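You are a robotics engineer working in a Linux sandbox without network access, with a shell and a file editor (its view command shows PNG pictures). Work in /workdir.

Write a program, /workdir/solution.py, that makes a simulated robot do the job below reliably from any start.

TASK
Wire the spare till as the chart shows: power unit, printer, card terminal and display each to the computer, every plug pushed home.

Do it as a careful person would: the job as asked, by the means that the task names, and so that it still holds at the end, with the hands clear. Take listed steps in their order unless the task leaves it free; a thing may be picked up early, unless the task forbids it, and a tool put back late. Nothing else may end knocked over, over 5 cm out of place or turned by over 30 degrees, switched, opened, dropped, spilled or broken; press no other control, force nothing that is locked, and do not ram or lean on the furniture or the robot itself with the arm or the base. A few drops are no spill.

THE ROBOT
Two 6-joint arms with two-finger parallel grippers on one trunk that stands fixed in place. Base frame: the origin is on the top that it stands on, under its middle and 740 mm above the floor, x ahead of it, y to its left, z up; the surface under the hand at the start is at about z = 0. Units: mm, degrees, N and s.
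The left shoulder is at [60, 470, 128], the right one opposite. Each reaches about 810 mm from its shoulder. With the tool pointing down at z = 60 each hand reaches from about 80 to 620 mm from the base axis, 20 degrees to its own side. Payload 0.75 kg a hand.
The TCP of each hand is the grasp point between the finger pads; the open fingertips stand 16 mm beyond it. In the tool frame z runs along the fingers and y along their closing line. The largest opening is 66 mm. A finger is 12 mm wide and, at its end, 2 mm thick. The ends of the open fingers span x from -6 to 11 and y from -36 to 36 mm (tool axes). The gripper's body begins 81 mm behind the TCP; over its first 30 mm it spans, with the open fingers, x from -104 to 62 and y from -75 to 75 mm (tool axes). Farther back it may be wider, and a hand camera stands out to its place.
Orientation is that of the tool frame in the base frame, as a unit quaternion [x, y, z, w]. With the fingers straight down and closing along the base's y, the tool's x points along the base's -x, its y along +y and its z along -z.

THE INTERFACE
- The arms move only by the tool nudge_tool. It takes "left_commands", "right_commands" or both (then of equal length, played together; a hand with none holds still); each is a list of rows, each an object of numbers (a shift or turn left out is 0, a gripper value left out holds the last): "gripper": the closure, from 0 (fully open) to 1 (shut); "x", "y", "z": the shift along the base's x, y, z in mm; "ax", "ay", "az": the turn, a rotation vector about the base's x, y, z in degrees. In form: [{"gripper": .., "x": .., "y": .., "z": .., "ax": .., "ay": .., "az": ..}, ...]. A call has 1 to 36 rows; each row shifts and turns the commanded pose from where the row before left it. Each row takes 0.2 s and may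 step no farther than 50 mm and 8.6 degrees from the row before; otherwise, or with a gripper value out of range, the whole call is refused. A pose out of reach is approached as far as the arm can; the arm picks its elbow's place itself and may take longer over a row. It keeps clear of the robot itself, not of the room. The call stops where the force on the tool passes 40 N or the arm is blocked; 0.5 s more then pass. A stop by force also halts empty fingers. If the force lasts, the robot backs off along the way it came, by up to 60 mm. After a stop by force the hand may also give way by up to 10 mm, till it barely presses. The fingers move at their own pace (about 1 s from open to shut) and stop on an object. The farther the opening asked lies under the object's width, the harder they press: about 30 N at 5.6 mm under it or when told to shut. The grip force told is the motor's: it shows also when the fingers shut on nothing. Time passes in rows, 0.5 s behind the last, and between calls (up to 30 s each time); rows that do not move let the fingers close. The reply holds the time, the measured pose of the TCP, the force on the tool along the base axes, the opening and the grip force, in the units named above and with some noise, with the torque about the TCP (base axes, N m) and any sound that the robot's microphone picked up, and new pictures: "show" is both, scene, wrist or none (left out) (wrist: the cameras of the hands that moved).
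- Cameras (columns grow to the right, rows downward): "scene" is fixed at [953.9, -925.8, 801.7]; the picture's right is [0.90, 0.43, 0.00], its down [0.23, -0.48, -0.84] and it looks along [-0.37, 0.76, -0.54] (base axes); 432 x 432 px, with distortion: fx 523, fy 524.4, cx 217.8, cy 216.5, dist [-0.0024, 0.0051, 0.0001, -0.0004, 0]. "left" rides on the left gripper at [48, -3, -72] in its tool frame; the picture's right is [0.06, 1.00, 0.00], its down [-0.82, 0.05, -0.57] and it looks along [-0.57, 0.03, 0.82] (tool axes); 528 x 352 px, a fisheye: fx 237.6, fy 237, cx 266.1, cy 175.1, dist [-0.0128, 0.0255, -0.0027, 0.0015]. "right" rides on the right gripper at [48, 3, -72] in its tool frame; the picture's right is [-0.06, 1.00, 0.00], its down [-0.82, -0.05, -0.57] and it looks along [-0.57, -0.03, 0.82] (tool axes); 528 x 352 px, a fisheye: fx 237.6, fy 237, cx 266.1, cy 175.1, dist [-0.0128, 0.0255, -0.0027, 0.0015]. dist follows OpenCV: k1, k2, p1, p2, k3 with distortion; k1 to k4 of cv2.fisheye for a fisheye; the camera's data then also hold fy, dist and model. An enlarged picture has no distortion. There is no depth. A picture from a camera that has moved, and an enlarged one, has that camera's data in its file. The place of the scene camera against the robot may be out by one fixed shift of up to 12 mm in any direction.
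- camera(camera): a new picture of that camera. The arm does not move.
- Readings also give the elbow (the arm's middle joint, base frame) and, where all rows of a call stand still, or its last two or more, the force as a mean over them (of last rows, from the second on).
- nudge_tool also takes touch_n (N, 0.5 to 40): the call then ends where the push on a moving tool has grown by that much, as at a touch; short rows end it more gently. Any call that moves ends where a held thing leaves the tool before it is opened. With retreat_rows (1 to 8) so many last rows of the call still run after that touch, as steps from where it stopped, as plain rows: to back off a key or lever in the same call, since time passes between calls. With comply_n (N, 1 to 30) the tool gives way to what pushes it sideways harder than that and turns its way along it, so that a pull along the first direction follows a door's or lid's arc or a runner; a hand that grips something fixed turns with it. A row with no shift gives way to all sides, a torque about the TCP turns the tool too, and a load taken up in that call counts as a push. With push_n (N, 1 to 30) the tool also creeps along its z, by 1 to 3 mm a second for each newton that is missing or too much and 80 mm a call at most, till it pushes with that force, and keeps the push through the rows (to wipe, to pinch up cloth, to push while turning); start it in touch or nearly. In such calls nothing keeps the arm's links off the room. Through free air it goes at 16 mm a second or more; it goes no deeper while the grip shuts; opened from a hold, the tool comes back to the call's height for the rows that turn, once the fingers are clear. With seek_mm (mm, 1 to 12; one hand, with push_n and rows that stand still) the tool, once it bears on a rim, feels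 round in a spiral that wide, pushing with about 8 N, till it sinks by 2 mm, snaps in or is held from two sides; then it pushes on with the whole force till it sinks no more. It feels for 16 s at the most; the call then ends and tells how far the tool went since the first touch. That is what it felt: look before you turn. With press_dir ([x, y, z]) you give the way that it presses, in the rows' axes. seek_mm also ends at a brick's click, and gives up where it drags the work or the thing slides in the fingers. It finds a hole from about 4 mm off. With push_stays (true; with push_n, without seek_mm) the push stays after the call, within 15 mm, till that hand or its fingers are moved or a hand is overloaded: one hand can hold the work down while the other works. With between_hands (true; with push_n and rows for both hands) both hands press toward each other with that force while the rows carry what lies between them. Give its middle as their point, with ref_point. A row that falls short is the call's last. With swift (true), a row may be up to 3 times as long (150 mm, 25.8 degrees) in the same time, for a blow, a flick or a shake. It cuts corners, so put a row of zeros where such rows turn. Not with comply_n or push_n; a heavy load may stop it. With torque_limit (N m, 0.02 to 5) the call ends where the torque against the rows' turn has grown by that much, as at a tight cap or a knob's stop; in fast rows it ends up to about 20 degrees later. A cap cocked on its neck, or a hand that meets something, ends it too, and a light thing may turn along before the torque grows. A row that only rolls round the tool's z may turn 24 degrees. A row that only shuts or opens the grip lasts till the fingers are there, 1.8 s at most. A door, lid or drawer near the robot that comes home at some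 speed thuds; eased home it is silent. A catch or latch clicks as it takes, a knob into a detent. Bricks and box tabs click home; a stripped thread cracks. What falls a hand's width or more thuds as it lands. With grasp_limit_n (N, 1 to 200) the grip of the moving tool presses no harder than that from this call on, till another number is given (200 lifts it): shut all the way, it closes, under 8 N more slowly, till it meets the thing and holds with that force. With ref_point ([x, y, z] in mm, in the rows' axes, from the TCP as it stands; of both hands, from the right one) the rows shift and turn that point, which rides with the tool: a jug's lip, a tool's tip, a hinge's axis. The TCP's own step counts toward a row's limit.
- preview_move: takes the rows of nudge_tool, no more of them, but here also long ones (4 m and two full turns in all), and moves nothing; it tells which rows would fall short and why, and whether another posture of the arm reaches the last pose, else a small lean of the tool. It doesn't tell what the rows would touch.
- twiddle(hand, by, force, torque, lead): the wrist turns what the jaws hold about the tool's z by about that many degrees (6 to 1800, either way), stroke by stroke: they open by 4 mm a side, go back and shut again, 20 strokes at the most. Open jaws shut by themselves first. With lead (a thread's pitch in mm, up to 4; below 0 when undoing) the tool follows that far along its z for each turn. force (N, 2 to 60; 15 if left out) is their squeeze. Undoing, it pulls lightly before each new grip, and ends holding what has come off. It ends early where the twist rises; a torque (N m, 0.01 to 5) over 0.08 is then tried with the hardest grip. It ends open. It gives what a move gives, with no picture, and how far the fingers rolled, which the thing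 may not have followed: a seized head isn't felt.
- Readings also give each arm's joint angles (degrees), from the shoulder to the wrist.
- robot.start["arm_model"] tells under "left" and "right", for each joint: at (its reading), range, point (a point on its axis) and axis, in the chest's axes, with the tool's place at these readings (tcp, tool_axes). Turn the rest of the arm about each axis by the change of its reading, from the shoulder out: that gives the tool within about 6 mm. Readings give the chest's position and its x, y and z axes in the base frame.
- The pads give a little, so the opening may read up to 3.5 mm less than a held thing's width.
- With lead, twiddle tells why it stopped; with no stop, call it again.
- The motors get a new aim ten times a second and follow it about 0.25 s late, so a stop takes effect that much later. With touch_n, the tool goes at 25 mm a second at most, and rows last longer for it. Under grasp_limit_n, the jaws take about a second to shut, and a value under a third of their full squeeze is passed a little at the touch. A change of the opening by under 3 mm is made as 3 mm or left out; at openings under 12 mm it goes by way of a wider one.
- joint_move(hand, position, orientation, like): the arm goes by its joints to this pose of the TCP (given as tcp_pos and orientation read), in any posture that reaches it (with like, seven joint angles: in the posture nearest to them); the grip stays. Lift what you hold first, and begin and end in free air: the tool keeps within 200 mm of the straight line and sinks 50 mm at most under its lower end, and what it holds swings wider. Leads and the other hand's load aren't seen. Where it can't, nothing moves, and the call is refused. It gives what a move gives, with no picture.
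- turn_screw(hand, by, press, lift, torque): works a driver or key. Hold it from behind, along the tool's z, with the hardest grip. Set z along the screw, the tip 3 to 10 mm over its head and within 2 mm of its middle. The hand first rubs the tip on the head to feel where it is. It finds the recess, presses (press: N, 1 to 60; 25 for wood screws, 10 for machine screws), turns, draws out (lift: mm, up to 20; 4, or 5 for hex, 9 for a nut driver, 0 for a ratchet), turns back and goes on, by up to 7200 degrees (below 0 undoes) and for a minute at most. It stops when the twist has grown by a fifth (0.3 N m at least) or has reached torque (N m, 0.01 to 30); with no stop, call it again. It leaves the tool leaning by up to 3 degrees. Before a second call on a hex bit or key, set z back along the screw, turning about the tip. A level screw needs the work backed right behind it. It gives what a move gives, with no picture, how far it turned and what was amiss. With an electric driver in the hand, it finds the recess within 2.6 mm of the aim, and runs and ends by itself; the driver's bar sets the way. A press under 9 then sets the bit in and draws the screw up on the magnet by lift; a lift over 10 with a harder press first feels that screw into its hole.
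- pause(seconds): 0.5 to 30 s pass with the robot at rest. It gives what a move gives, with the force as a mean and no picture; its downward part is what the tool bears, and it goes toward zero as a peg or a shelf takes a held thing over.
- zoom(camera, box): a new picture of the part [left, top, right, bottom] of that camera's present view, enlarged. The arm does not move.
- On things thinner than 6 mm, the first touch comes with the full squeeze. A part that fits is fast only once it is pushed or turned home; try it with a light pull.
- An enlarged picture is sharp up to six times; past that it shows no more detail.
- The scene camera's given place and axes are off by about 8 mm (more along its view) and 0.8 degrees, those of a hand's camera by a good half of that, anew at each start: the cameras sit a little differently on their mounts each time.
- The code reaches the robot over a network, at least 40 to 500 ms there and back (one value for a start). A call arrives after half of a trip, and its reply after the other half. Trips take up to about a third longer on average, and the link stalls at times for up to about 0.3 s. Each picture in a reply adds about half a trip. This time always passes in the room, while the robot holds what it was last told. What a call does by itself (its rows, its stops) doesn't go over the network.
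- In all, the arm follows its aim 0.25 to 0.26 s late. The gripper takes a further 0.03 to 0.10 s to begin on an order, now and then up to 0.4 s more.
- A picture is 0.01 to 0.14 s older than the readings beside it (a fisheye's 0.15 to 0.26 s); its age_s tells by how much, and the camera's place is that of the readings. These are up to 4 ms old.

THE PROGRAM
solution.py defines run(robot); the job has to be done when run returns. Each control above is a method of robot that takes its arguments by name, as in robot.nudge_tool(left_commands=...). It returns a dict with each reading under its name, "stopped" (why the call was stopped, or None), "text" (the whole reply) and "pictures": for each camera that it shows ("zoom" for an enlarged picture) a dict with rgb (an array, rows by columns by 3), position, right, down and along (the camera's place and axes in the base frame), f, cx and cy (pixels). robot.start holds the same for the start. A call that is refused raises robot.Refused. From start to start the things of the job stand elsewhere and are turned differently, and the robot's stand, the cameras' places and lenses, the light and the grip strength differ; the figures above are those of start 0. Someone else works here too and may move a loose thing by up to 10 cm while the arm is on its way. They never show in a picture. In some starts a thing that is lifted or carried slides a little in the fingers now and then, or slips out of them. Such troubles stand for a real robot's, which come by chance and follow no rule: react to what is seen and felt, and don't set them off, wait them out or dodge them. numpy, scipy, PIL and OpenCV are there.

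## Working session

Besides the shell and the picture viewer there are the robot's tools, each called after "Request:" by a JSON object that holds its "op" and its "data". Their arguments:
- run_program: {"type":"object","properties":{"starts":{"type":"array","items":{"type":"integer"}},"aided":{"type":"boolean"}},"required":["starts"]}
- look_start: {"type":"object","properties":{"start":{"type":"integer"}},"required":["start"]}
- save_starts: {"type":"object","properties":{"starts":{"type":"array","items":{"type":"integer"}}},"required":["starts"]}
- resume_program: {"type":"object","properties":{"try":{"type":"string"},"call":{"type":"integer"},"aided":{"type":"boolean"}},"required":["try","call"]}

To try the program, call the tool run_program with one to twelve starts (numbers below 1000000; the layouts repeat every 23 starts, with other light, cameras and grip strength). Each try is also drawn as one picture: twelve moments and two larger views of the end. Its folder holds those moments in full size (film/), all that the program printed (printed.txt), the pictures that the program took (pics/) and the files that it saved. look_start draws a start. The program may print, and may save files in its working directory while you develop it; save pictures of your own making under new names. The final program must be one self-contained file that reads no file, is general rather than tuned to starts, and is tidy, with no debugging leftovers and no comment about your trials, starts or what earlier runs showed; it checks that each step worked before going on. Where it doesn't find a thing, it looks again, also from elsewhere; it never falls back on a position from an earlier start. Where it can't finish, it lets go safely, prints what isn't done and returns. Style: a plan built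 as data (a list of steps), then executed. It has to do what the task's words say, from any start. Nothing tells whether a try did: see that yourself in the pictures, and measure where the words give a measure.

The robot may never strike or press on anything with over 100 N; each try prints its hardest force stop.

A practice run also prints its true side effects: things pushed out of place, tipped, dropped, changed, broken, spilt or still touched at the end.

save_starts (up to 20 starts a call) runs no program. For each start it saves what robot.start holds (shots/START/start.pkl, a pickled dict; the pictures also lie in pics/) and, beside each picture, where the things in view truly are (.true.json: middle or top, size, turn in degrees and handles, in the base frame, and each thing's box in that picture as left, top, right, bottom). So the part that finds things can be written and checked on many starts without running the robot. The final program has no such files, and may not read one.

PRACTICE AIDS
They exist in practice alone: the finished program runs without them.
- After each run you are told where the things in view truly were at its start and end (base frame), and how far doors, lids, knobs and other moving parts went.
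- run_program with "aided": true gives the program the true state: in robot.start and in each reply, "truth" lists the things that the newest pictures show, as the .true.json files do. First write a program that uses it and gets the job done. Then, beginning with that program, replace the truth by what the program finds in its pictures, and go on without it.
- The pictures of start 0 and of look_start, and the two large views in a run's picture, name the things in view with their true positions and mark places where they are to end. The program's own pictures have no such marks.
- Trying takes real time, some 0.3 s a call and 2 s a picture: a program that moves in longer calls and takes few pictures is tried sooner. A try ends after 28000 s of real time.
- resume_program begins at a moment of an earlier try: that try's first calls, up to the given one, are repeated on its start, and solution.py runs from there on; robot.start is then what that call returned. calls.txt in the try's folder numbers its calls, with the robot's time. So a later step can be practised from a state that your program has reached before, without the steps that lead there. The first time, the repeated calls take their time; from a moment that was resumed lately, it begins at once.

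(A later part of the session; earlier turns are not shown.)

```bash
cd /workdir/dev && cp -r src src_v11 && wc -l src/*.py && cat src/f_job.py
```

```text
   254 src/a_base.py
   410 src/b_vision.py
   262 src/c_rig.py
   283 src/d_bench.py
   391 src/e_grips.py
   775 src/f_job.py
  2375 total
# -------------------------------------------------------------------------------------------- skills

CHART_ASIDE = flat(122, 0, 0, 0)  # between the shoulders, where it leaves both arms the most room
CARRY_Z = 82.0  # a held plug passes over those that are plugged in
FIRM_PUSH = 30.0  # N
FLUSH = 1.7  # how far a plug that is home may seem to stand out
# What each hand looks at to learn its errors, in the row's frame and on its own side.
CALIBRATION_TARGETS = ((0, 250, 50), (0, 60, 50), (130, 30, 0), (130, 220, 0), (0, 160, 50), (0, -20, 50))
GRIP_TOLERANCE = (1, 1.5, 1, 3, 2, 3)
LOOSE_HOLD, KNOWN_HOLD = (5, 1, 4, 1, 8, 1), (3, .5, 2, .5, 6, .5)  # how far a plug may sit off in the fingers


class Insertion:
    """Guides a held plug into its socket."""

    def __init__(self, bench, arm, socket, hold):
        self.rig, self.bench, self.arm, self.socket, self.colour = bench.rig, bench, arm, socket, socket.colour
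        self.hold, self.pose = hold, bench.socket_pose(socket)
        self.tilt = best_entry(bench, arm, socket, hold)[1]
        self.drag, self.pushes, self.pitches = arm.force, 0, cycle((0, -2, 2, -4))
        self.stretched = arm.reach_room(self.tool(3)) < 35

    @property
    def feasible(self):
        return best_entry(self.bench, self.arm, self.socket, self.hold)[0] < 4

    @property
    def tip(self):
        return inverse(self.hold) @ tip_of(self.colour)

    @property
    def place(self):
        """Where the tip is, in the socket's frame."""
        return (inverse(self.pose) @ self.arm.pose @ self.tip)[:3, 3]

    def tool(self, depth, y=0.0, z=0.0, pitch=0.0):
        """The tool's pose for a place of the tip, pitched further where the elbow would be too straight to steer."""
        tools = self.pose @ shift(depth, y, z) @ turn(Y, pitch + np.arange(0, 15, 0.25)) @ self.tilt @ inverse(self.tip)
        home = TIP[self.colour][0]
        room = np.interp(depth, (-11, 0, home, home + 10), (1.5, 8.3, 11, 17.2))
        return tools[np.minimum(self.arm.reach_room(tools), room).argmax()]

    def see_socket(self, search, spread):
        arm = self.arm
        view = self.rig.hand_view(arm, arm.box_round(apply(self.pose, [0, 0, 10]), 26 + search))
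        view.hidden |= view.cover([apply(arm.pose @ inverse(self.hold), corners) for corners in
                                   (CORNERS * BODY[self.colour], plug_solids(self.colour)[2][0])], 5)
        pose, share = fit_socket(view, self.colour, self.pose, search, np.repeat([spread, spread / 30], 3))
        if share > 0.45:
            self.pose = pose
            self.bench.note(arm, view, apply(pose, [0, 0, LABEL_UP]), self.socket)
        return share > 0.45

    def sight(self):
        """Comes nearer in steps, looking at the plug and the socket. Tells whether the socket was made out."""
        seen, holds = 0, [self.hold]
        for depth in (-23, -16, -10):
            self.rig.glide(self.arm, self.tool(depth), 5)
            holds.append(see_hold(self.rig, self.arm, self.colour, holds[0], KNOWN_HOLD))
            self.hold = medoid(holds)
            if not self.feasible:
                return False
            seen += self.see_socket(*((12, 8), (4, 3), (3, 2))[seen])
        return seen > 1

    def line_up(self, offset):
        for depth in (-6, -3, -1, -9, -6, -3, -1, -9, -5, -2):
            self.rig.glide(self.arm, self.tool(depth, *offset), 5)
            DBG("near", self.place)
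            if self.place[0] > -4.5 and np.abs(self.place[1:] - offset).max() < 0.6:
                return

    def enter(self, offset):
        """Feels for the opening with a light push. Tells whether the tip went in."""
        self.line_up(offset)
        self.drag = self.arm.force
        for force, rows in ((1.2, 5), (4, 2), (7, 2), (10, 2)):
            goal = self.tool(2.5 + self.stretched * force / 4, *offset)
            stopped = self.rig.press(self.arm, goal, self.tip, force * self.pose[:3, X], rows)
            DBG("enter", int(force - 1), self.place)
            if stopped or self.place[0] > 3:
                break
        return self.place[0] > 2.2

    def may_push(self, level, drift):
        depth, _, z = self.place
        return not self.rig.heard("snap") and 1 < depth < TIP[self.colour][0] + 7 and abs(z - level) < drift

    def push_steadily(self):
        """Pushes in long strokes that only bend the elbow, since a stretched arm rears when its joints turn back."""
        _, y, level = self.place
        for beyond, force in ((-2.5, 12), (0, 18), (1.5, 22), (3, 26)):
            goal = self.tool(TIP[self.colour][0] + beyond, y, np.clip(level, -0.8, 0.5))
            if not self.may_push(level, 4) or self.rig.press(self.arm, goal, self.tip, force * self.pose[:3, X], 5):
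                return
            DBG("push", force, untwist(inverse(self.pose) @ self.arm.pose @ self.tip), (self.drag - self.arm.force) @ self.pose[:3, :3], self.rig.sounds, "steady")

    def push_rocking(self, pitch):
        """Pushes ever harder, keeping the plug level and at last rocking it."""
        arm, inward, level, rocking = self.arm, self.pose[:3, X], self.place[2], cycle((-2.5, 0, 2.5, 0))
        force, trim = 8.0, np.zeros(3)
        for _ in range(16):
            if not self.may_push(level, 8):
                return
            depth, y, z = self.place
            dip = np.clip(2 * (z - level), -5, 5)
            goal = self.tool(depth + 1.5, y, z, pitch - dip + (next(rocking) if force > 18 else 0))
            stopped = self.rig.press(arm, goal, self.tip, force * inward + trim)
            DBG("push", force, untwist(inverse(self.pose) @ arm.pose @ self.tip), (self.drag - arm.force) @ self.pose[:3, :3], self.rig.sounds)
            trim = np.clip(trim + 0.5 * np.clip(force * inward - (self.drag - arm.force), -6, 6), -8, 8)
            if stopped:
                force, trim = 14.0, np.zeros(3)
            elif self.place[0] < depth + 1.2:
                force = min(force + (4 if force < 18 else 2.5), FIRM_PUSH)

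    def push_home(self):
        """Pushes in another way each time. Tells whether the plug snapped home."""
        self.pushes += 1
        if self.stretched and self.pushes % 2:
            self.push_steadily()
        else:
            self.push_rocking(next(self.pitches))
        if self.rig.heard("snap"):  # the catch may take before the plug is quite flush
            self.rig.press(self.arm, shift(*1.5 * self.pose[:3, X]) @ self.arm.pose, self.tip, 14 * self.pose[:3, X])
            DBG("after", untwist(inverse(self.pose) @ self.arm.pose @ self.tip), (self.drag - self.arm.force) @ self.pose[:3, :3])
        self.rig.press(self.arm, self.arm.pose, self.tip, np.zeros(3))
        return self.rig.heard("snap")

    def withdraw(self):
        """Draws out a plug that has not snapped. Tells whether it came out under a light pull."""
        for force in (0, 4, 8, 12):
            if self.place[0] > 1:
                self.rig.press(self.arm, self.tool(self.place[0] - 5), self.tip, -force * self.pose[:3, X], 4)
        return self.place[0] < 3

    def run(self):
        """Tells whether the plug is home. If it is not, it is still held, outside the socket if it came out."""
        self.rig.sounds, outside = "", self.place[0] < 1
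        for offset in ((0, 0), (0, 0), (0, 1), (0, -1), (1, 0), (-1, 0)):
            if outside and not (self.feasible and self.sight()):
                continue
            if (not outside or self.enter(offset)) and self.push_home():
                return True
            outside = self.withdraw()
            if outside:
                self.rig.glide(self.arm, self.tool(-20), 4)
                self.rig.fix_aim(self.arm)
                self.hold = see_hold(self.rig, self.arm, self.colour, self.hold, LOOSE_HOLD)
        return False


def see_hold(rig, arm, colour, hold, spread):
    """Measures how a plug sits in the fingers. Gives the tool's pose in the plug's frame."""
    view = rig.hand_view(arm, arm.box_round(apply(arm.pose @ inverse(hold), [2, 0, 0]), 30))
    fits = []
    for along, pitch in ((0, 0), (-6, 0), (6, 0), (0, -15), (0, 15), (0, -35), (0, 35)):
        fits.append(refine_plug(view, colour, arm.pose @ inverse(hold) @ shift(along) @ turn(Y, pitch), spread))
        if fits[-1][1] > 0.7:
            break
    plug, share, _ = max(fits, key=lambda fit: fit[1])
    if share < 0.4 or arm.gap < 8:
        raise Trouble("the plug is not in the fingers")
    return inverse(plug) @ arm.pose


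class Fitter:
    """Does the steps of the plan."""

    def __init__(self, robot):
        self.rig = Rig(robot)
        self.bench = Bench(self.rig)
        self.chart_home, self.snags = None, dict.fromkeys(COLOURS, 0)
        self.doubtful = set()  # sockets in which a plug may have been left without a snap
        self.setbacks, self.dice = 0, np.random.default_rng(0)

    def chance(self, count):
        """Noise for the planners' costs, so that what has failed is tried in another way."""
        return 0.2 * min(self.setbacks, 4) * self.dice.random(count)

    def attempt(self, purpose, skill, arguments, tries):
        """Does a step, and again if it fails. Tells whether it worked."""
        self.setbacks = 0
        for _ in range(tries):
            try:
                skill(self, *arguments)
                return True
            except (Trouble, self.rig.robot.Refused) as trouble:
                print(f"Setback in trying to {purpose}: {trouble}")
                self.setbacks += 1
                self.let_go()
        return False

    # Getting about

    def travel(self, arm, tool, pace=28, floor=0):
        """Goes up as far as needed, across or round a corner, and down to a pose. The other arm makes way first."""
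        for other in self.rig.arms:
            if other is not arm and length(tool[:3, 3] - tool_at(arm.side, arm.rest)[:3, 3]) > 1:
                self.park(other)
        boxes, ends = self.bench.obstacles(), np.array([arm.pose, tool])
        ways = []
        for corner, level in product((0, 1, 2), max(min(ends[:, 2, 3]), floor) + np.r_[0:260:15]):
            up, over = joints_for(arm.side, shift(z=np.maximum(level - ends[:, 2, 3], 0)) @ ends)
            via = (up, np.r_[over[0], up[1:]], np.r_[up[0], over[1:]])[corner]
            passed = np.r_[arm.course(up, via, 12), arm.course(via, over, 12)]
            room = arm_clearance(boxes, arm.side, passed, arm.gap).min()
            ways.append((min(room, 16) - level / 200 - 6 * (corner > 0), [up, via, over]))
            if room > 16:
                break
        here = arm.joints
        for stop in max(ways, key=lambda way: way[0])[1] + [joints_for(arm.side, tool)]:
            if np.abs(stop - here).max() > 0.3:
                self.rig.follow({arm: arm.course(arm.joints, stop, pace)}, 0)
            here = stop

    def park(self, *arms):
        for arm in arms or self.rig.arms:
            if np.abs(arm.joints - arm.rest).max() > 12:
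                self.travel(arm, tool_at(arm.side, arm.rest), 36, CARRY_Z)
                self.rig.fix_aim(arm)

    def look_at(self, target, arm=None):
        """Takes a hand to a place from which it sees a point, and gives its view."""
        arm = arm or min(self.rig.arms, key=lambda arm: length(target - shoulder(arm.side)))
        back = -200 if abs(self.bench.local(target)[1]) > ROW_HALF else 100
        x, y, z, lean = options(range(back, 201, 33), range(-660, 661, 20), (105, 135), (0, -15, -30))
        places = apply(self.bench.row, np.stack([x, y, z], 1))
        sight = target - places
        tools = shift(*places.T) @ pointing_down(bearing(sight), lean)
        joints = joints_for(arm.side, tools)
        cost = (shortfall(arm.reach_room(tools), 15) + shortfall(arm.joint_room(joints) - 4, 8)
                + shortfall(arm_clearance(self.bench.obstacles(), arm.side, joints, FULL_GAP) - 15, 30)
                + np.abs(length(sight[:, :2]) + sight[:, 2] + 3 * lean - 65) / 200 - lean / 150 + self.chance(len(x)))
        if arm.gap < FULL_GAP - 5:
            self.rig.open([arm], FULL_GAP)
        self.travel(arm, tools[cost.argmin()])
        self.rig.play({arm: [arm.aim]})
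        return self.rig.hand_view(arm, WIDE_BOX)

    def release(self, arm):
        self.rig.open([arm], arm.gap + 13)
        self.rig.glide(arm, shift(z=HOVER) @ arm.pose)

    def lay_down(self, arm):
        """Lowers a held plug to the table, or lays a hanging lead along the open table."""
        bench = self.bench
        if arm.gap > 8:
            self.rig.glide(arm, above_table(shift(z=-400) @ arm.pose, arm.gap + 12, 10), 8)
        elif arm.gap > 0.4 and arm.pose[2, 3] > CARRY_Z:
            middle, home = bench.local([shoulder(arm.side) / 10, shoulder(arm.side)])[:, 1]
            points = apply(bench.row @ flat(85, middle, 0, -90 * np.sign(home)), LAYING[:, :3, 3])
            tools = pinching(arm, shift(*points.T), bearing(points - shoulder(arm.side)) - arm.joints[5], 0)
            self.travel(arm, tools[0], 20)
            self.rig.glide(arm, tools, 14)

    def let_go(self):
        """After a setback: lays down whatever a hand holds, and takes the hands away."""
        for arm, _ in product(sorted(self.rig.arms, key=lambda arm: -arm.squeeze), range(3)):
            try:
                if arm.squeeze > 5:
                    self.lay_down(arm)
                if arm.squeeze > 5 or arm.pose[2, 3] < HOVER:
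                    self.release(arm)
                self.park(arm)
            except (Trouble, self.rig.robot.Refused):
                self.rig.open([arm], arm.gap + 13)

    # Finding things

    def wide_views(self):
        """The hands' views of the table's middle, from its far side and from its near side."""
        for (x, y), arm in product(((540, 260), (500, 180), (560, 380), (70, 250)), self.rig.arms):
            place = np.array([x, y * SIDES[arm.side], 182])
            tool = shift(*place) @ pointing_down(bearing([300, 0, 0] - place), -10)
            if arm_clearance(self.bench.obstacles(), arm.side, joints_for(arm.side, tool), FULL_GAP) > 16:
                self.travel(arm, tool)
                yield self.rig.hand_view(arm, WIDE_BOX)

    def find_row(self):
        rig, bench = self.rig, self.bench
        for arm in rig.arms:
            rig.fix_aim(arm)
        rig.follow({arm: np.linspace(arm.joints, arm.rest, 17)[1:] for arm in rig.arms})
        scene, most = rig.scene_view(lattice((-80, 680), (-520, 520), (0, 330))), 0
        bench.chart = find_chart(scene)
        for row, labels in map(find_computer, chain([scene], self.wide_views())):
            DBG("row", row, labels)
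            if labels > most:
                bench.first_row, most = row, labels
            if most > 2:
                break
        if not most:
            raise Trouble("the computer's sockets are not in sight")
< truncated lines 302-494 >
...fts = guesses * [1, 1, 0] + guesses[:, 2:] * slant / slant[2]
        match = sample(likeness, view.project(piece + shifts[:, None]), 0.3).mean(1)
        best = (match - (length(guesses[:, :2]) / 40) ** 2 - guesses[:, 2] / 300).argmax()
        DBG("cord", shifts[best], match[best])
        if match[best] < (0.29 if self.setbacks else 0.45):  # a device may hide most of it
            raise Trouble("the cord is not where it was seen")
        return shifts[best]

    def pinch_cord(self, colour, pinch):
        rig, arm = self.rig, pinch.arm
        rig.open([arm], PINCH_GAP)
        self.travel(arm, pinch.lift[1], floor=CARRY_Z)
        rig.play({arm: [arm.aim]}, 0)
        x, y, height = self.see_cord(colour, pinch)
        on_table, level = shift(x, y) @ above_table(pinch.lift[0], 4, 0), height - 7
        for _ in range(3):
            for above, pace in ((22, 10), (13, 5), (7, 5)):
                rig.glide(arm, shift(z=max(level, 0) + above) @ on_table, pace)
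            rig.sink(arm, on_table[2, 3] + (level if level > 2 else -14), on_table[2, 3])
            rig.open([arm], 0)
            DBG("pinched", arm.gap, (arm.pose - on_table)[:3, 3], arm.force)
            if 0.6 < arm.gap < 5:
                return
            level = height + 3 if arm.gap >= 5 else level - 9
            rig.open([arm], PINCH_GAP)
        raise Trouble("the fingers did not get the cord alone")

    def haul(self, colour, haul):
        """Lifts a lead by its bend, so that its plugs hang free, and lays it down."""
        rig, arm = self.rig, haul.pinch.arm
        self.pinch_cord(colour, haul.pinch)
        rig.glide(arm, haul.pinch.lift[1:], 18, 2)
        rig.glide(arm, haul.swing, 20, 4)
        if haul.lay is not None:
            self.bench.laid[colour] = apply(haul.lay, SLACK_LEAD)
        rig.glide(arm, haul.laying, 14)
        slipped = arm.gap < 0.4
        self.release(arm)
        if slipped:
            raise Trouble("the cord has slipped out of the fingers")

    def tug(self, colour, wanted):
        """Draws the part of a lead near a point onto open table."""
        tug = cheapest(Hauler(self.bench, colour, self.chance).tugs(wanted))
        if tug is None:
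            raise Trouble("the lead is out of sight or out of reach")
        self.haul(colour, tug)

    def lift_off(self, colour):
        """Takes a lead off a device by a piece that lies on the table, and lays it along the open strip's middle."""
        bench = self.bench
        piece = bench.open_piece(colour, self.chance)

        def costs(lays):
            x, way = bench.local(apply(lays, [[0, 0, 0], [-BEND_BACK, 0, 0]]))[..., 0], inverse(piece) @ lays
            return ((x - 95) ** 2).sum(1) / 300 + length(way[:, :3, 3]) / 200 + np.abs(yaw_of(way)) / 45

        haul = cheapest(Hauler(bench, colour, self.chance).hauls(piece, costs, np.inf))
        if haul is None:
            self.tug(colour, piece[:3, 3])
        else:
            self.haul(colour, haul)

    def move_lead(self, colour, goal_costs):
        """Hauls a lead, with one hand or with both in turn, to where a cost is least."""
        bench, relay_cost = self.bench, 0.6
        for moves in range(6):
            self.find_lead(colour, lambda: bench.bend(colour) is not None or bench.overhangs(colour))
            bend, anchors = bench.bend(colour, 15), [*bench.plugs, bench.row]
            if bench.overhangs(colour):
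                self.tug(colour, bench.farthest(colour, bench.row @ shift(-1e5)))
            elif bend is None and bench.draped(colour):
                self.lift_off(colour)
            elif bend is None:
                self.tug(colour, bench.farthest(colour, anchors[self.setbacks % len(anchors)]))
            elif self.setbacks == 2 and not moves:  # a bend that stands up is not where it seems to lie
                self.tug(colour, bench.farthest(colour, bend))
            elif haul := cheapest(Hauler(bench, colour, self.chance).hauls(bend, goal_costs, relay_cost)):
                self.haul(colour, haul)
                if haul.final:
                    return
                relay_cost *= 3
            else:
                self.tug(colour, bend[:3, 3])
        raise Trouble("the lead does not get there")

    def clear_away(self, colour):
        """Takes a lead beyond the end of the row where its device stands, to a place of its own."""
        bench = self.bench
        side = np.sign(sum(map(bench.along.get, bench.sockets(colour))))

        def costs(lays):
            points = apply(lays, SLACK_LEAD[::3])
            x, y, _ = np.moveaxis(bench.local(points), -1, 0)
            short = ROW_HALF + np.interp(x, (20, 80), (70, 0)) - side * y
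            cost = (np.maximum(short, 0) / 40 + np.hypot(2 * (x - 110), y) / 1000).mean(1)
            cost += np.maximum(x - TABLE_FRONT + 40, np.abs(y) - TABLE_HALF + 60).max(1).clip(0) / 100
            cost += 0.3 * (1 + side * lays[:, :3, X] @ bench.row[:3, Y])  # best with the plugs towards the middle
            points = points[cost < 3]
            cost[cost < 3] += (3 * nearness(bench.clutter(colour), points, 50) + 0.3 * ~bench.in_sight(points)).mean(1)
            return cost

        self.move_lead(colour, costs)

    def lay_out(self, colour):
        self.move_lead(colour, lambda lays: Router(self.bench, colour, self.chance).lay_costs(lays))

    # Plugs

    def gripping_as_seen(self, arm, colour, plug, grip):
        """The tool's pose for a grip. It follows a plug that a twist in its cord rolls, as far as there is room."""
        table = apply(plug, CORNERS * BODY[colour])[:, 2].min()
        roll = np.degrees(np.arcsin(plug[2, Y]))
        lying = flat(*plug[:2, 3], apply(plug, [grip.along, 0, 0])[2] - table, yaw_of(plug))
        tools = shift(z=table) @ gripping(colour, lying @ turn(X, np.linspace(roll * (abs(roll) > 6), 0, 6)), grip)
        joints = joints_for(arm.side, tools)
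        room = np.min([arm.reach_room(tools), arm.joint_room(joints),
                       arm_clearance(self.bench.obstacles(), arm.side, joints, arm.gap)], 0)
        return tools[np.minimum(room, 3).argmax()]

    def pick(self, arm, colour, plug, grip):
        """Takes a plug off the table, guided by the hand's camera. Gives the tool's pose in the plug's frame."""
        rig, bench = self.rig, self.bench
        rig.open([arm], jaw_gap(colour, grip))
        self.travel(arm, shift(z=HOVER) @ gripping(colour, plug, grip), floor=CARRY_Z)
        rig.play({arm: [arm.aim]}, 0)
        view = rig.hand_view(arm, arm.box_round(plug[:3, 3], 65))
        bench.hide_devices(view, 12)
        near = find_plugs(view, colour, lambda points: length(points - plug[:3, 3]) < 35)
        seen = min(near, key=lambda found: length(step_between(plug, found)), default=plug)
        seen, share, _ = refine_plug(view, colour, seen, (5, 5, 5, 4, 4, 4))
        if share < 0.4 or length(step_between(plug, seen)[[0, 1, 5]]) > 28:
            raise Trouble("the plug is not where it was seen")
        bench.note(arm, view, seen[:3, 3], bench.scene_ray(plug[:3, 3]))

        rig.glide(arm, shift(z=15) @ self.gripping_as_seen(arm, colour, seen, grip))
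        view = rig.hand_view(arm, arm.box_round(seen[:3, 3], 36))
        seen, share, _ = refine_plug(view, colour, seen, (4, 4, 4, 3, 3, 3))
        if share < 0.4:
            raise Trouble("the plug is not between the fingers")
        rig.settle(arm, self.gripping_as_seen(arm, colour, seen, grip), PAD, GRIP_TOLERANCE)
        if seen[2, X] < -0.08:  # its springy cord lifts its rear, so it is pressed flat in a light grip
            rig.open([arm], 2 * BODY[colour][1] - 2)
            rig.sink(arm, arm.pose[2, 3] - 10, arm.pose[2, 3])
            DBG("flattened", arm.gap, arm.squeeze, arm.pose)
        rig.open([arm], 0)
        if abs(arm.gap + 1.3 - 2 * BODY[colour][1]) > 1.6:
            raise Trouble(f"the jaws shut to {arm.gap} mm, which is not the plug's width")
        if bench.clutter(colour).query((seen @ tip_of(colour))[:2, 3])[0] < 12:
            rig.glide(arm, shift(*-20 * seen[:2, X], 6) @ arm.pose)  # out from under another cord
        rig.glide(arm, shift(z=HOVER) @ arm.pose)
        return see_hold(rig, arm, colour, hold_of(colour, grip), LOOSE_HOLD)

    def put_down(self, arm, tool):
        self.travel(arm, shift(z=HOVER) @ tool, 16, CARRY_Z)
        self.rig.glide(arm, shift(z=1) @ tool, 8)
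        self.release(arm)

    def plug_in(self, arm, socket, hold):
        """Tells whether the plug went home. If it did not, it is still held."""
        insertion = Insertion(self.bench, arm, socket, hold)
        if not insertion.feasible:
            return False
        self.travel(arm, shift(z=15) @ insertion.tool(-24), 16, CARRY_Z)
        return self.insert(insertion)

    def insert(self, insertion):
        self.doubtful.add(insertion.socket)
        home = insertion.run()
        if home or insertion.place[0] > 0:
            self.release(insertion.arm)
            if not home:
                raise Trouble("the plug sticks in its socket without having snapped home")
            self.bench.filled.add(insertion.socket)
        self.doubtful.discard(insertion.socket)
        return home

    def reseat(self, socket):
        """Looks whether a plug has been left in a socket, and pushes it home unless it sits flush."""
        rig, bench, colour = self.rig, self.bench, socket.colour
        _, arm, lean, _ = min(entry_choices(bench, socket), key=lambda choice: choice[0])
        grip = rear_grip(lean)
        rig.open([arm], FULL_GAP)
        self.travel(arm, shift(z=HOVER) @ gripping(colour, bench.seated_pose(socket), grip), floor=CARRY_Z)
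        rig.play({arm: [arm.aim]})
        view = rig.hand_view(arm, arm.box_round(bench.socket_pose(socket)[:3, 3], 55))
        out, plug = bench.see_seat(view, socket)
        if out > TIP[colour][0]:
            self.doubtful.discard(socket)
        elif out < FLUSH:
            self.doubtful.discard(socket)
            bench.filled.add(socket)
        else:
            rig.open([arm], jaw_gap(colour, grip))
            rig.settle(arm, self.gripping_as_seen(arm, colour, plug, grip), PAD, GRIP_TOLERANCE)
            rig.open([arm], 0)
            insertion = Insertion(bench, arm, socket, inverse(plug) @ arm.pose)
            insertion.pose = plug @ shift(out + BODY[colour][0])
            insertion.pose[:3, :3] = bench.socket_pose(socket)[:3, :3]
            if not self.insert(insertion):
                raise Trouble("the plug has come out again")

    def move_plug(self, router, move):
        """Takes a plug into its socket, or else to a better place. Tells whether it went home."""
        arm, socket, plug, grip, spots = move
        hold = self.pick(arm, socket.colour, plug, grip)
        if not spots:
            if self.plug_in(arm, socket, hold):
                return True
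            hold, spots = see_hold(self.rig, arm, socket.colour, hold, LOOSE_HOLD), router.spots(socket)
        self.put_down(arm, router.set_down(arm, hold, arm.joints[5], *spots)[1])
        return False

    def rearrange(self, colour):
        """Lays a loose lead out anew, or draws the free end of one that is half plugged in onto open table."""
        bench = self.bench
        seated = [bench.seated_pose(socket) for socket in bench.filled if socket.colour == colour]
        if seated:
            self.tug(colour, bench.plugs[0][:3, 3] if bench.plugs else bench.farthest(colour, seated[0]))
        else:
            self.lay_out(colour)

    def connect(self, colour):
        """Plugs a lead in. The more often its plugs have been shifted in vain, the more awkward a grip will do."""
        bench, detour, stuck = self.bench, 0.6, self.setbacks > 1
        for socket in self.doubtful & set(bench.sockets(colour)):
            self.reseat(socket)
        while bench.loose(colour):
            if detour > 2.5:
                raise Trouble("a plug does not come to lie so that it can be plugged in")
            found = self.find_lead(colour, lambda: len(bench.plugs) == bench.loose(colour), self.setbacks == 1)
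            router = Router(bench, colour, self.chance)
            move = router.next_move(detour) if found and not stuck else None
            detour, stuck = detour + 0.45, False
            if move is None:
                self.rearrange(colour)
            elif self.move_plug(router, move):
                detour = 0.6

    def inspect(self):
        """Sees that each plug still sits flush. If the scene camera leaves a doubt, it gets a closer look later."""
        self.park()
        scene = self.bench.table_view()
        self.doubtful |= {socket for socket in self.bench.filled if self.bench.see_seat(scene, socket)[0] > FLUSH}
        self.bench.filled -= self.doubtful


# ---------------------------------------------------------------------------------------------- plan

Step = namedtuple("Step", "purpose skill arguments tries")

SURVEY = [Step("find the computer", Fitter.find_row, (), 2),
          Step("calibrate the cameras and the arms", Fitter.calibrate, (), 2),
          Step("stand the chart clear of the arms", Fitter.set_chart_aside, (), 3),
          Step("calibrate on what the chart has hidden", Fitter.calibrate, (), 2),
          Step("find the other devices", Fitter.find_devices, (), 3),
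          Step("see how the leads lie", Fitter.find_snags, (), 2)]


def wiring_plan(snags, cramped):
    """Leads that would later be handed over a plugged one are cleared away first, the freer of two before the other."""
    near, far = (sorted(pair, key=snags.get) for pair in (("blue", "red"), ("green", "yellow")))
    cleared, near = (far + near[:1], near[::-1]) if cramped else (far, near)
    plan = [Step(f"clear the {colour} lead away", Fitter.clear_away, (colour,), 5) for colour in cleared]
    for colour in near + ["yellow", "green"]:
        plan += [Step(f"lay the {colour} lead before its sockets", Fitter.lay_out, (colour,), 5),
                 Step(f"connect the {DEVICES[colour]}", Fitter.connect, (colour,), 5)]
    mending = [Step(f"finish connecting the {DEVICES[colour]}", Fitter.connect, (colour,), 3) for colour in COLOURS]
    plan += 2 * [Step("inspect the plugs", Fitter.inspect, (), 2), *mending]
    plan += [Step("put the chart back", Fitter.put_chart_back, (), 4), Step("clear the hands", Fitter.park, (), 2)]
    return plan


def execute(fitter, plan):
    """Does the steps in turn. Tells whether the job can go on, which needs the computer to have been found."""
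    for step in plan:
        if not fitter.attempt(*step):
            print(f"Not done: {step.purpose}")
        if fitter.bench.row is None:
            return False
    return True


def run(robot):
    fitter = Fitter(robot)
    if execute(fitter, SURVEY):
        execute(fitter, wiring_plan(fitter.snags, fitter.bench.cramped))
    for colour in COLOURS:
        if fitter.bench.loose(colour):
            print(f"Not done: the {DEVICES[colour]} is not connected")
```

```bash
cd /workdir/dev && sed -n 300,496p src/f_job.py
```

```text
        if sum(not isinstance(seen.mark, Socket) for seen in bench.sightings) > 5:
            return
        self.park()
        scene = bench.table_view()
        bench.hide_devices(scene, 5)
        rays = {colour: [bench.scene_ray(plug[:3, 3]) for plug in find_plugs(scene, colour, bench.on_table)[:2]]
                for colour in COLOURS}
        for arm in self.rig.arms:
            self.calibrate_arm(arm, rays)

    def calibrate_mount(self, arm):
        shots = []
        for gap in (13, 36, FULL_GAP):
            self.rig.open([arm], gap)
            shots.append((self.rig.hand_view(arm, FINGER_BOX), arm.gap))
        arm.mount = fit_mount(arm.mount, shots)

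    def calibrate_arm(self, arm, rays):
        """Shows a hand's camera its own fingers, and enough labels and plugs that the scene camera sees too."""
        bench, choices, sightings = self.bench, [], []
        side = np.sign(bench.local(shoulder(arm.side))[1])
        for count, (x, y, z) in enumerate(CALIBRATION_TARGETS, 1):
            choices += bench.choices(arm, self.look_at(apply(bench.row, [x, side * y, z]), arm), rays)
            if count == 3:
                self.calibrate_mount(arm)
            sightings = bench.likeliest(choices) if count >= 3 else []
            if len(sightings) >= 7:
                break
        DBG("matched", len(sightings), len(choices))
        bench.sightings += sightings
        bench.calibrate()

    def find_devices(self):
        """Looks along the row for the devices whose labels have not been seen yet."""
        bench = self.bench
        for y in (-290, 290, -190, 190):
            if len(bench.along) < 2 * len(COLOURS):
                target = apply(bench.row, [0, y, SOCKET_Z + LABEL_UP])
                arm = min(self.rig.arms, key=lambda arm: length(target - shoulder(arm.side)))
                bench.note_labels(arm, self.look_at(target, arm))
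        for colour in COLOURS:
            bench.sockets(colour)

    def chart_views(self):
        """The scene camera's view of where the chart may stand, and then each hand's from high up."""
        middle = apply(self.bench.row, [-280, 0, 0]) * [1, 0, 0]
        yield self.rig.scene_view(middle + lattice((-160, 160), (-400, 400), (200, 330)))
        for y, arm in product((400, 330), self.rig.arms):
            place = np.array([450 if middle[0] < 300 else 270, y * SIDES[arm.side], 380])
            self.travel(arm, shift(*place) @ pointing_down(bearing(middle - place), -45))
            view = self.rig.hand_view(arm, WIDE_BOX)
            self.park()
            yield view

    def locate_chart(self):
        self.park()
        for chart in map(find_chart, self.chart_views()):
            if chart is not None:
                self.bench.chart = chart
                return
        raise Trouble("the chart is not in sight")

    def lead_targets(self, colour):
        """Where to look for a lead: where it is thought to lie, along the table, and round what has turned up."""
        def ends_and_middle(points):
            first = points[length(points - points.mean(0)).argmax()]
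            return np.array([first, points[length(points - first).argmax()], points.mean(0)])

        bench = self.bench
        sweep = apply(bench.row, lattice([120], range(-500, 501, 200), [0]))
        targets = ends_and_middle(np.r_[bench.cords[colour], bench.laid.get(colour, [sweep.mean(0)])])
        yield from targets
        yield from (spot for spot in sweep[np.argsort(length(sweep - targets[2]))] if len(bench.cords[colour]) < 500)
        if len(bench.cords[colour]):
            yield from (spot for spot in ends_and_middle(bench.cords[colour]) if length(targets - spot).min() > 40)

    def find_lead(self, colour, found, from_close=False):
        """Looks with the scene camera, then with the hands. Tells whether enough of a lead has been found."""
        bench = self.bench
        self.park()
        bench.calibrate()
        bench.forget_leads()
        bench.note_leads(bench.table_view(), colour, np.inf)
        if from_close:
            bench.plugs = []
        for target in self.lead_targets(colour):
            if found():
                break
            bench.note_leads(self.look_at(target), colour, HAND_SIGHT)
        return found()

    def find_snags(self):
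        """Sees which leads lie under others, or are wound round them."""
        self.park()
        view = self.bench.table_view()
        for colour in COLOURS:
            self.bench.forget_leads()
            self.bench.note_leads(view, colour, np.inf)
            self.snags[colour] = self.bench.snag(view, colour)
        DBG("snags", self.snags)

    # The chart

    def set_chart_aside(self):
        bench = self.bench
        self.locate_chart()
        middle = apply(bench.row, [25, 0, 0])[0]
        rooms = [[arm_clearance([(chart, np.array([8, CHART_HALF, CHART_TOP]))], side,
                                joints_for(side, shift(middle, -20 * sign, 50) @ pointing_down(0)), 0)
                  for side, sign in SIDES.items()] for chart in (bench.chart, CHART_ASIDE)]
        if min(rooms[0]) < min(10, *rooms[1]):
            if self.chart_home is None:
                self.chart_home = bench.chart
            self.carry_chart(CHART_ASIDE)

    def put_chart_back(self):
        if self.chart_home is not None:
            self.locate_chart()
            self.carry_chart(self.chart_home)

    def chart_grip(self, arm, places):
        """A grip on the chart's top edge that the arm reaches at all these places."""
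        y, lean = options(range(110, 191, 20), range(0, 66, 5))
        sign = SIDES[arm.side]
        grips = shift(0, sign * y, CHART_TOP - 8 - lean / 6) @ pointing_down(-90 * sign, -lean)
        tools = np.array([shift(z=z) @ place @ grips for place in places for z in (0, 50)])
        wrists = length(wrist_of(arm.side, tools)[..., :2])
        cost = (shortfall(arm.reach_room(tools), 30) + shortfall(arm.joint_room(joints_for(arm.side, tools)), 12)
                + shortfall(wrists - 60, 80)).max(0) + np.abs(y - 160) / 200 + np.abs(lean - 30) / 200
        return grips[cost.argmin()]

    def carry_chart(self, goal):
        """Lifts the chart a little with both hands and stands it at the goal."""
        rig, bench, start = self.rig, self.bench, self.bench.chart
        grips = {arm: self.chart_grip(arm, (start, goal)) for arm in rig.arms}

        def swing(postures):
            rig.follow({arm: np.linspace(arm.joints, posture, 15)[1:] for arm, posture in postures.items()})

        def to_height(z, rows):
            rises = {arm: np.linspace(0, z + grip[2, 3] - arm.pose[2, 3], rows) for arm, grip in grips.items()}
            rig.follow({arm: joints_for(arm.side, shift(z=rise) @ arm.pose) for arm, rise in rises.items()})

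        def move(a, b, pace):
            step = step_between(a, b)
            t = np.linspace(0, 1, int(max(length(step[:3]), 3 * abs(step[5])) / pace) + 2)[1:]
            places = shift(*np.outer(step[:3], t)) @ a @ turn(Z, step[5] * t)
            rig.follow({arm: joints_for(arm.side, places @ grip) for arm, grip in grips.items()})

        clear, lifted = shift(z=50), shift(z=16)
        rig.open(rig.arms, FULL_GAP)
        above = {arm: joints_for(arm.side, clear @ start @ grip) for arm, grip in grips.items()}
        swing({arm: np.r_[arm.rest[0], joints[1:]] for arm, joints in above.items()})
        swing(above)
        try:
            move(clear @ start, start, 8)
            rig.open(rig.arms, 0)
            if min(arm.gap for arm in rig.arms) < 0.8:
                raise Trouble("the chart is not between the fingers")
            move(start, lifted @ start, 4)
            move(lifted @ start, lifted @ goal, 10)
            bench.chart = goal
        finally:
            for z, rows in ((0, 6), (50, 6)):
                with suppress(Trouble):
                    to_height(z, rows)
                rig.open(rig.arms, FULL_GAP)
            swing({arm: np.r_[arm.rest[0], arm.joints[1:]] for arm in rig.arms})
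            swing({arm: arm.rest for arm in rig.arms})
        self.locate_chart()
        feet = [[0, -100, 0], [0, 100, 0]]
        if length(apply(bench.chart, feet) - apply(goal, feet)).max() > 25:
            raise Trouble("the chart does not stand where it was put")

    # Whole leads

    def see_cord(self, colour, pinch):
        """Finds the piece to be pinched with the hand's camera. Gives how far off it is, and how high it lies."""
        bench, arm = self.bench, pinch.arm
        view = self.rig.hand_view(arm, arm.box_round(pinch.spot, 65))
        bench.hide_devices(view, 12)
        off_cord = cv2.distanceTransform(1 - view.coloured(colour), cv2.DIST_L2, 5) / view.scale_at(pinch.spot)
        likeness = np.where(view.hidden, 0.3, np.maximum(1 - off_cord / 6, 0) ** 2).astype(np.float32)
        piece = bench.cords[colour][length(bench.cords[colour] - pinch.spot) < 45][::2]
        slant = self.rig.scene_pose[:3, 3] - pinch.spot
        guesses = lattice(range(-16, 17, 2), range(-16, 17, 2), range(0, 43, 3))
        shifts = guesses * [1, 1, 0] + guesses[:, 2:] * slant / slant[2]
        match = sample(likeness, view.project(piece + shifts[:, None]), 0.3).mean(1)
        best = (match - (length(guesses[:, :2]) / 40) ** 2 - guesses[:, 2] / 300).argmax()
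        DBG("cord", shifts[best], match[best])
        if match[best] < (0.29 if self.setbacks else 0.45):  # a device may hide most of it
            raise Trouble("the cord is not where it was seen")
        return shifts[best]

    def pinch_cord(self, colour, pinch):
        rig, arm = self.rig, pinch.arm
        rig.open([arm], PINCH_GAP)
```

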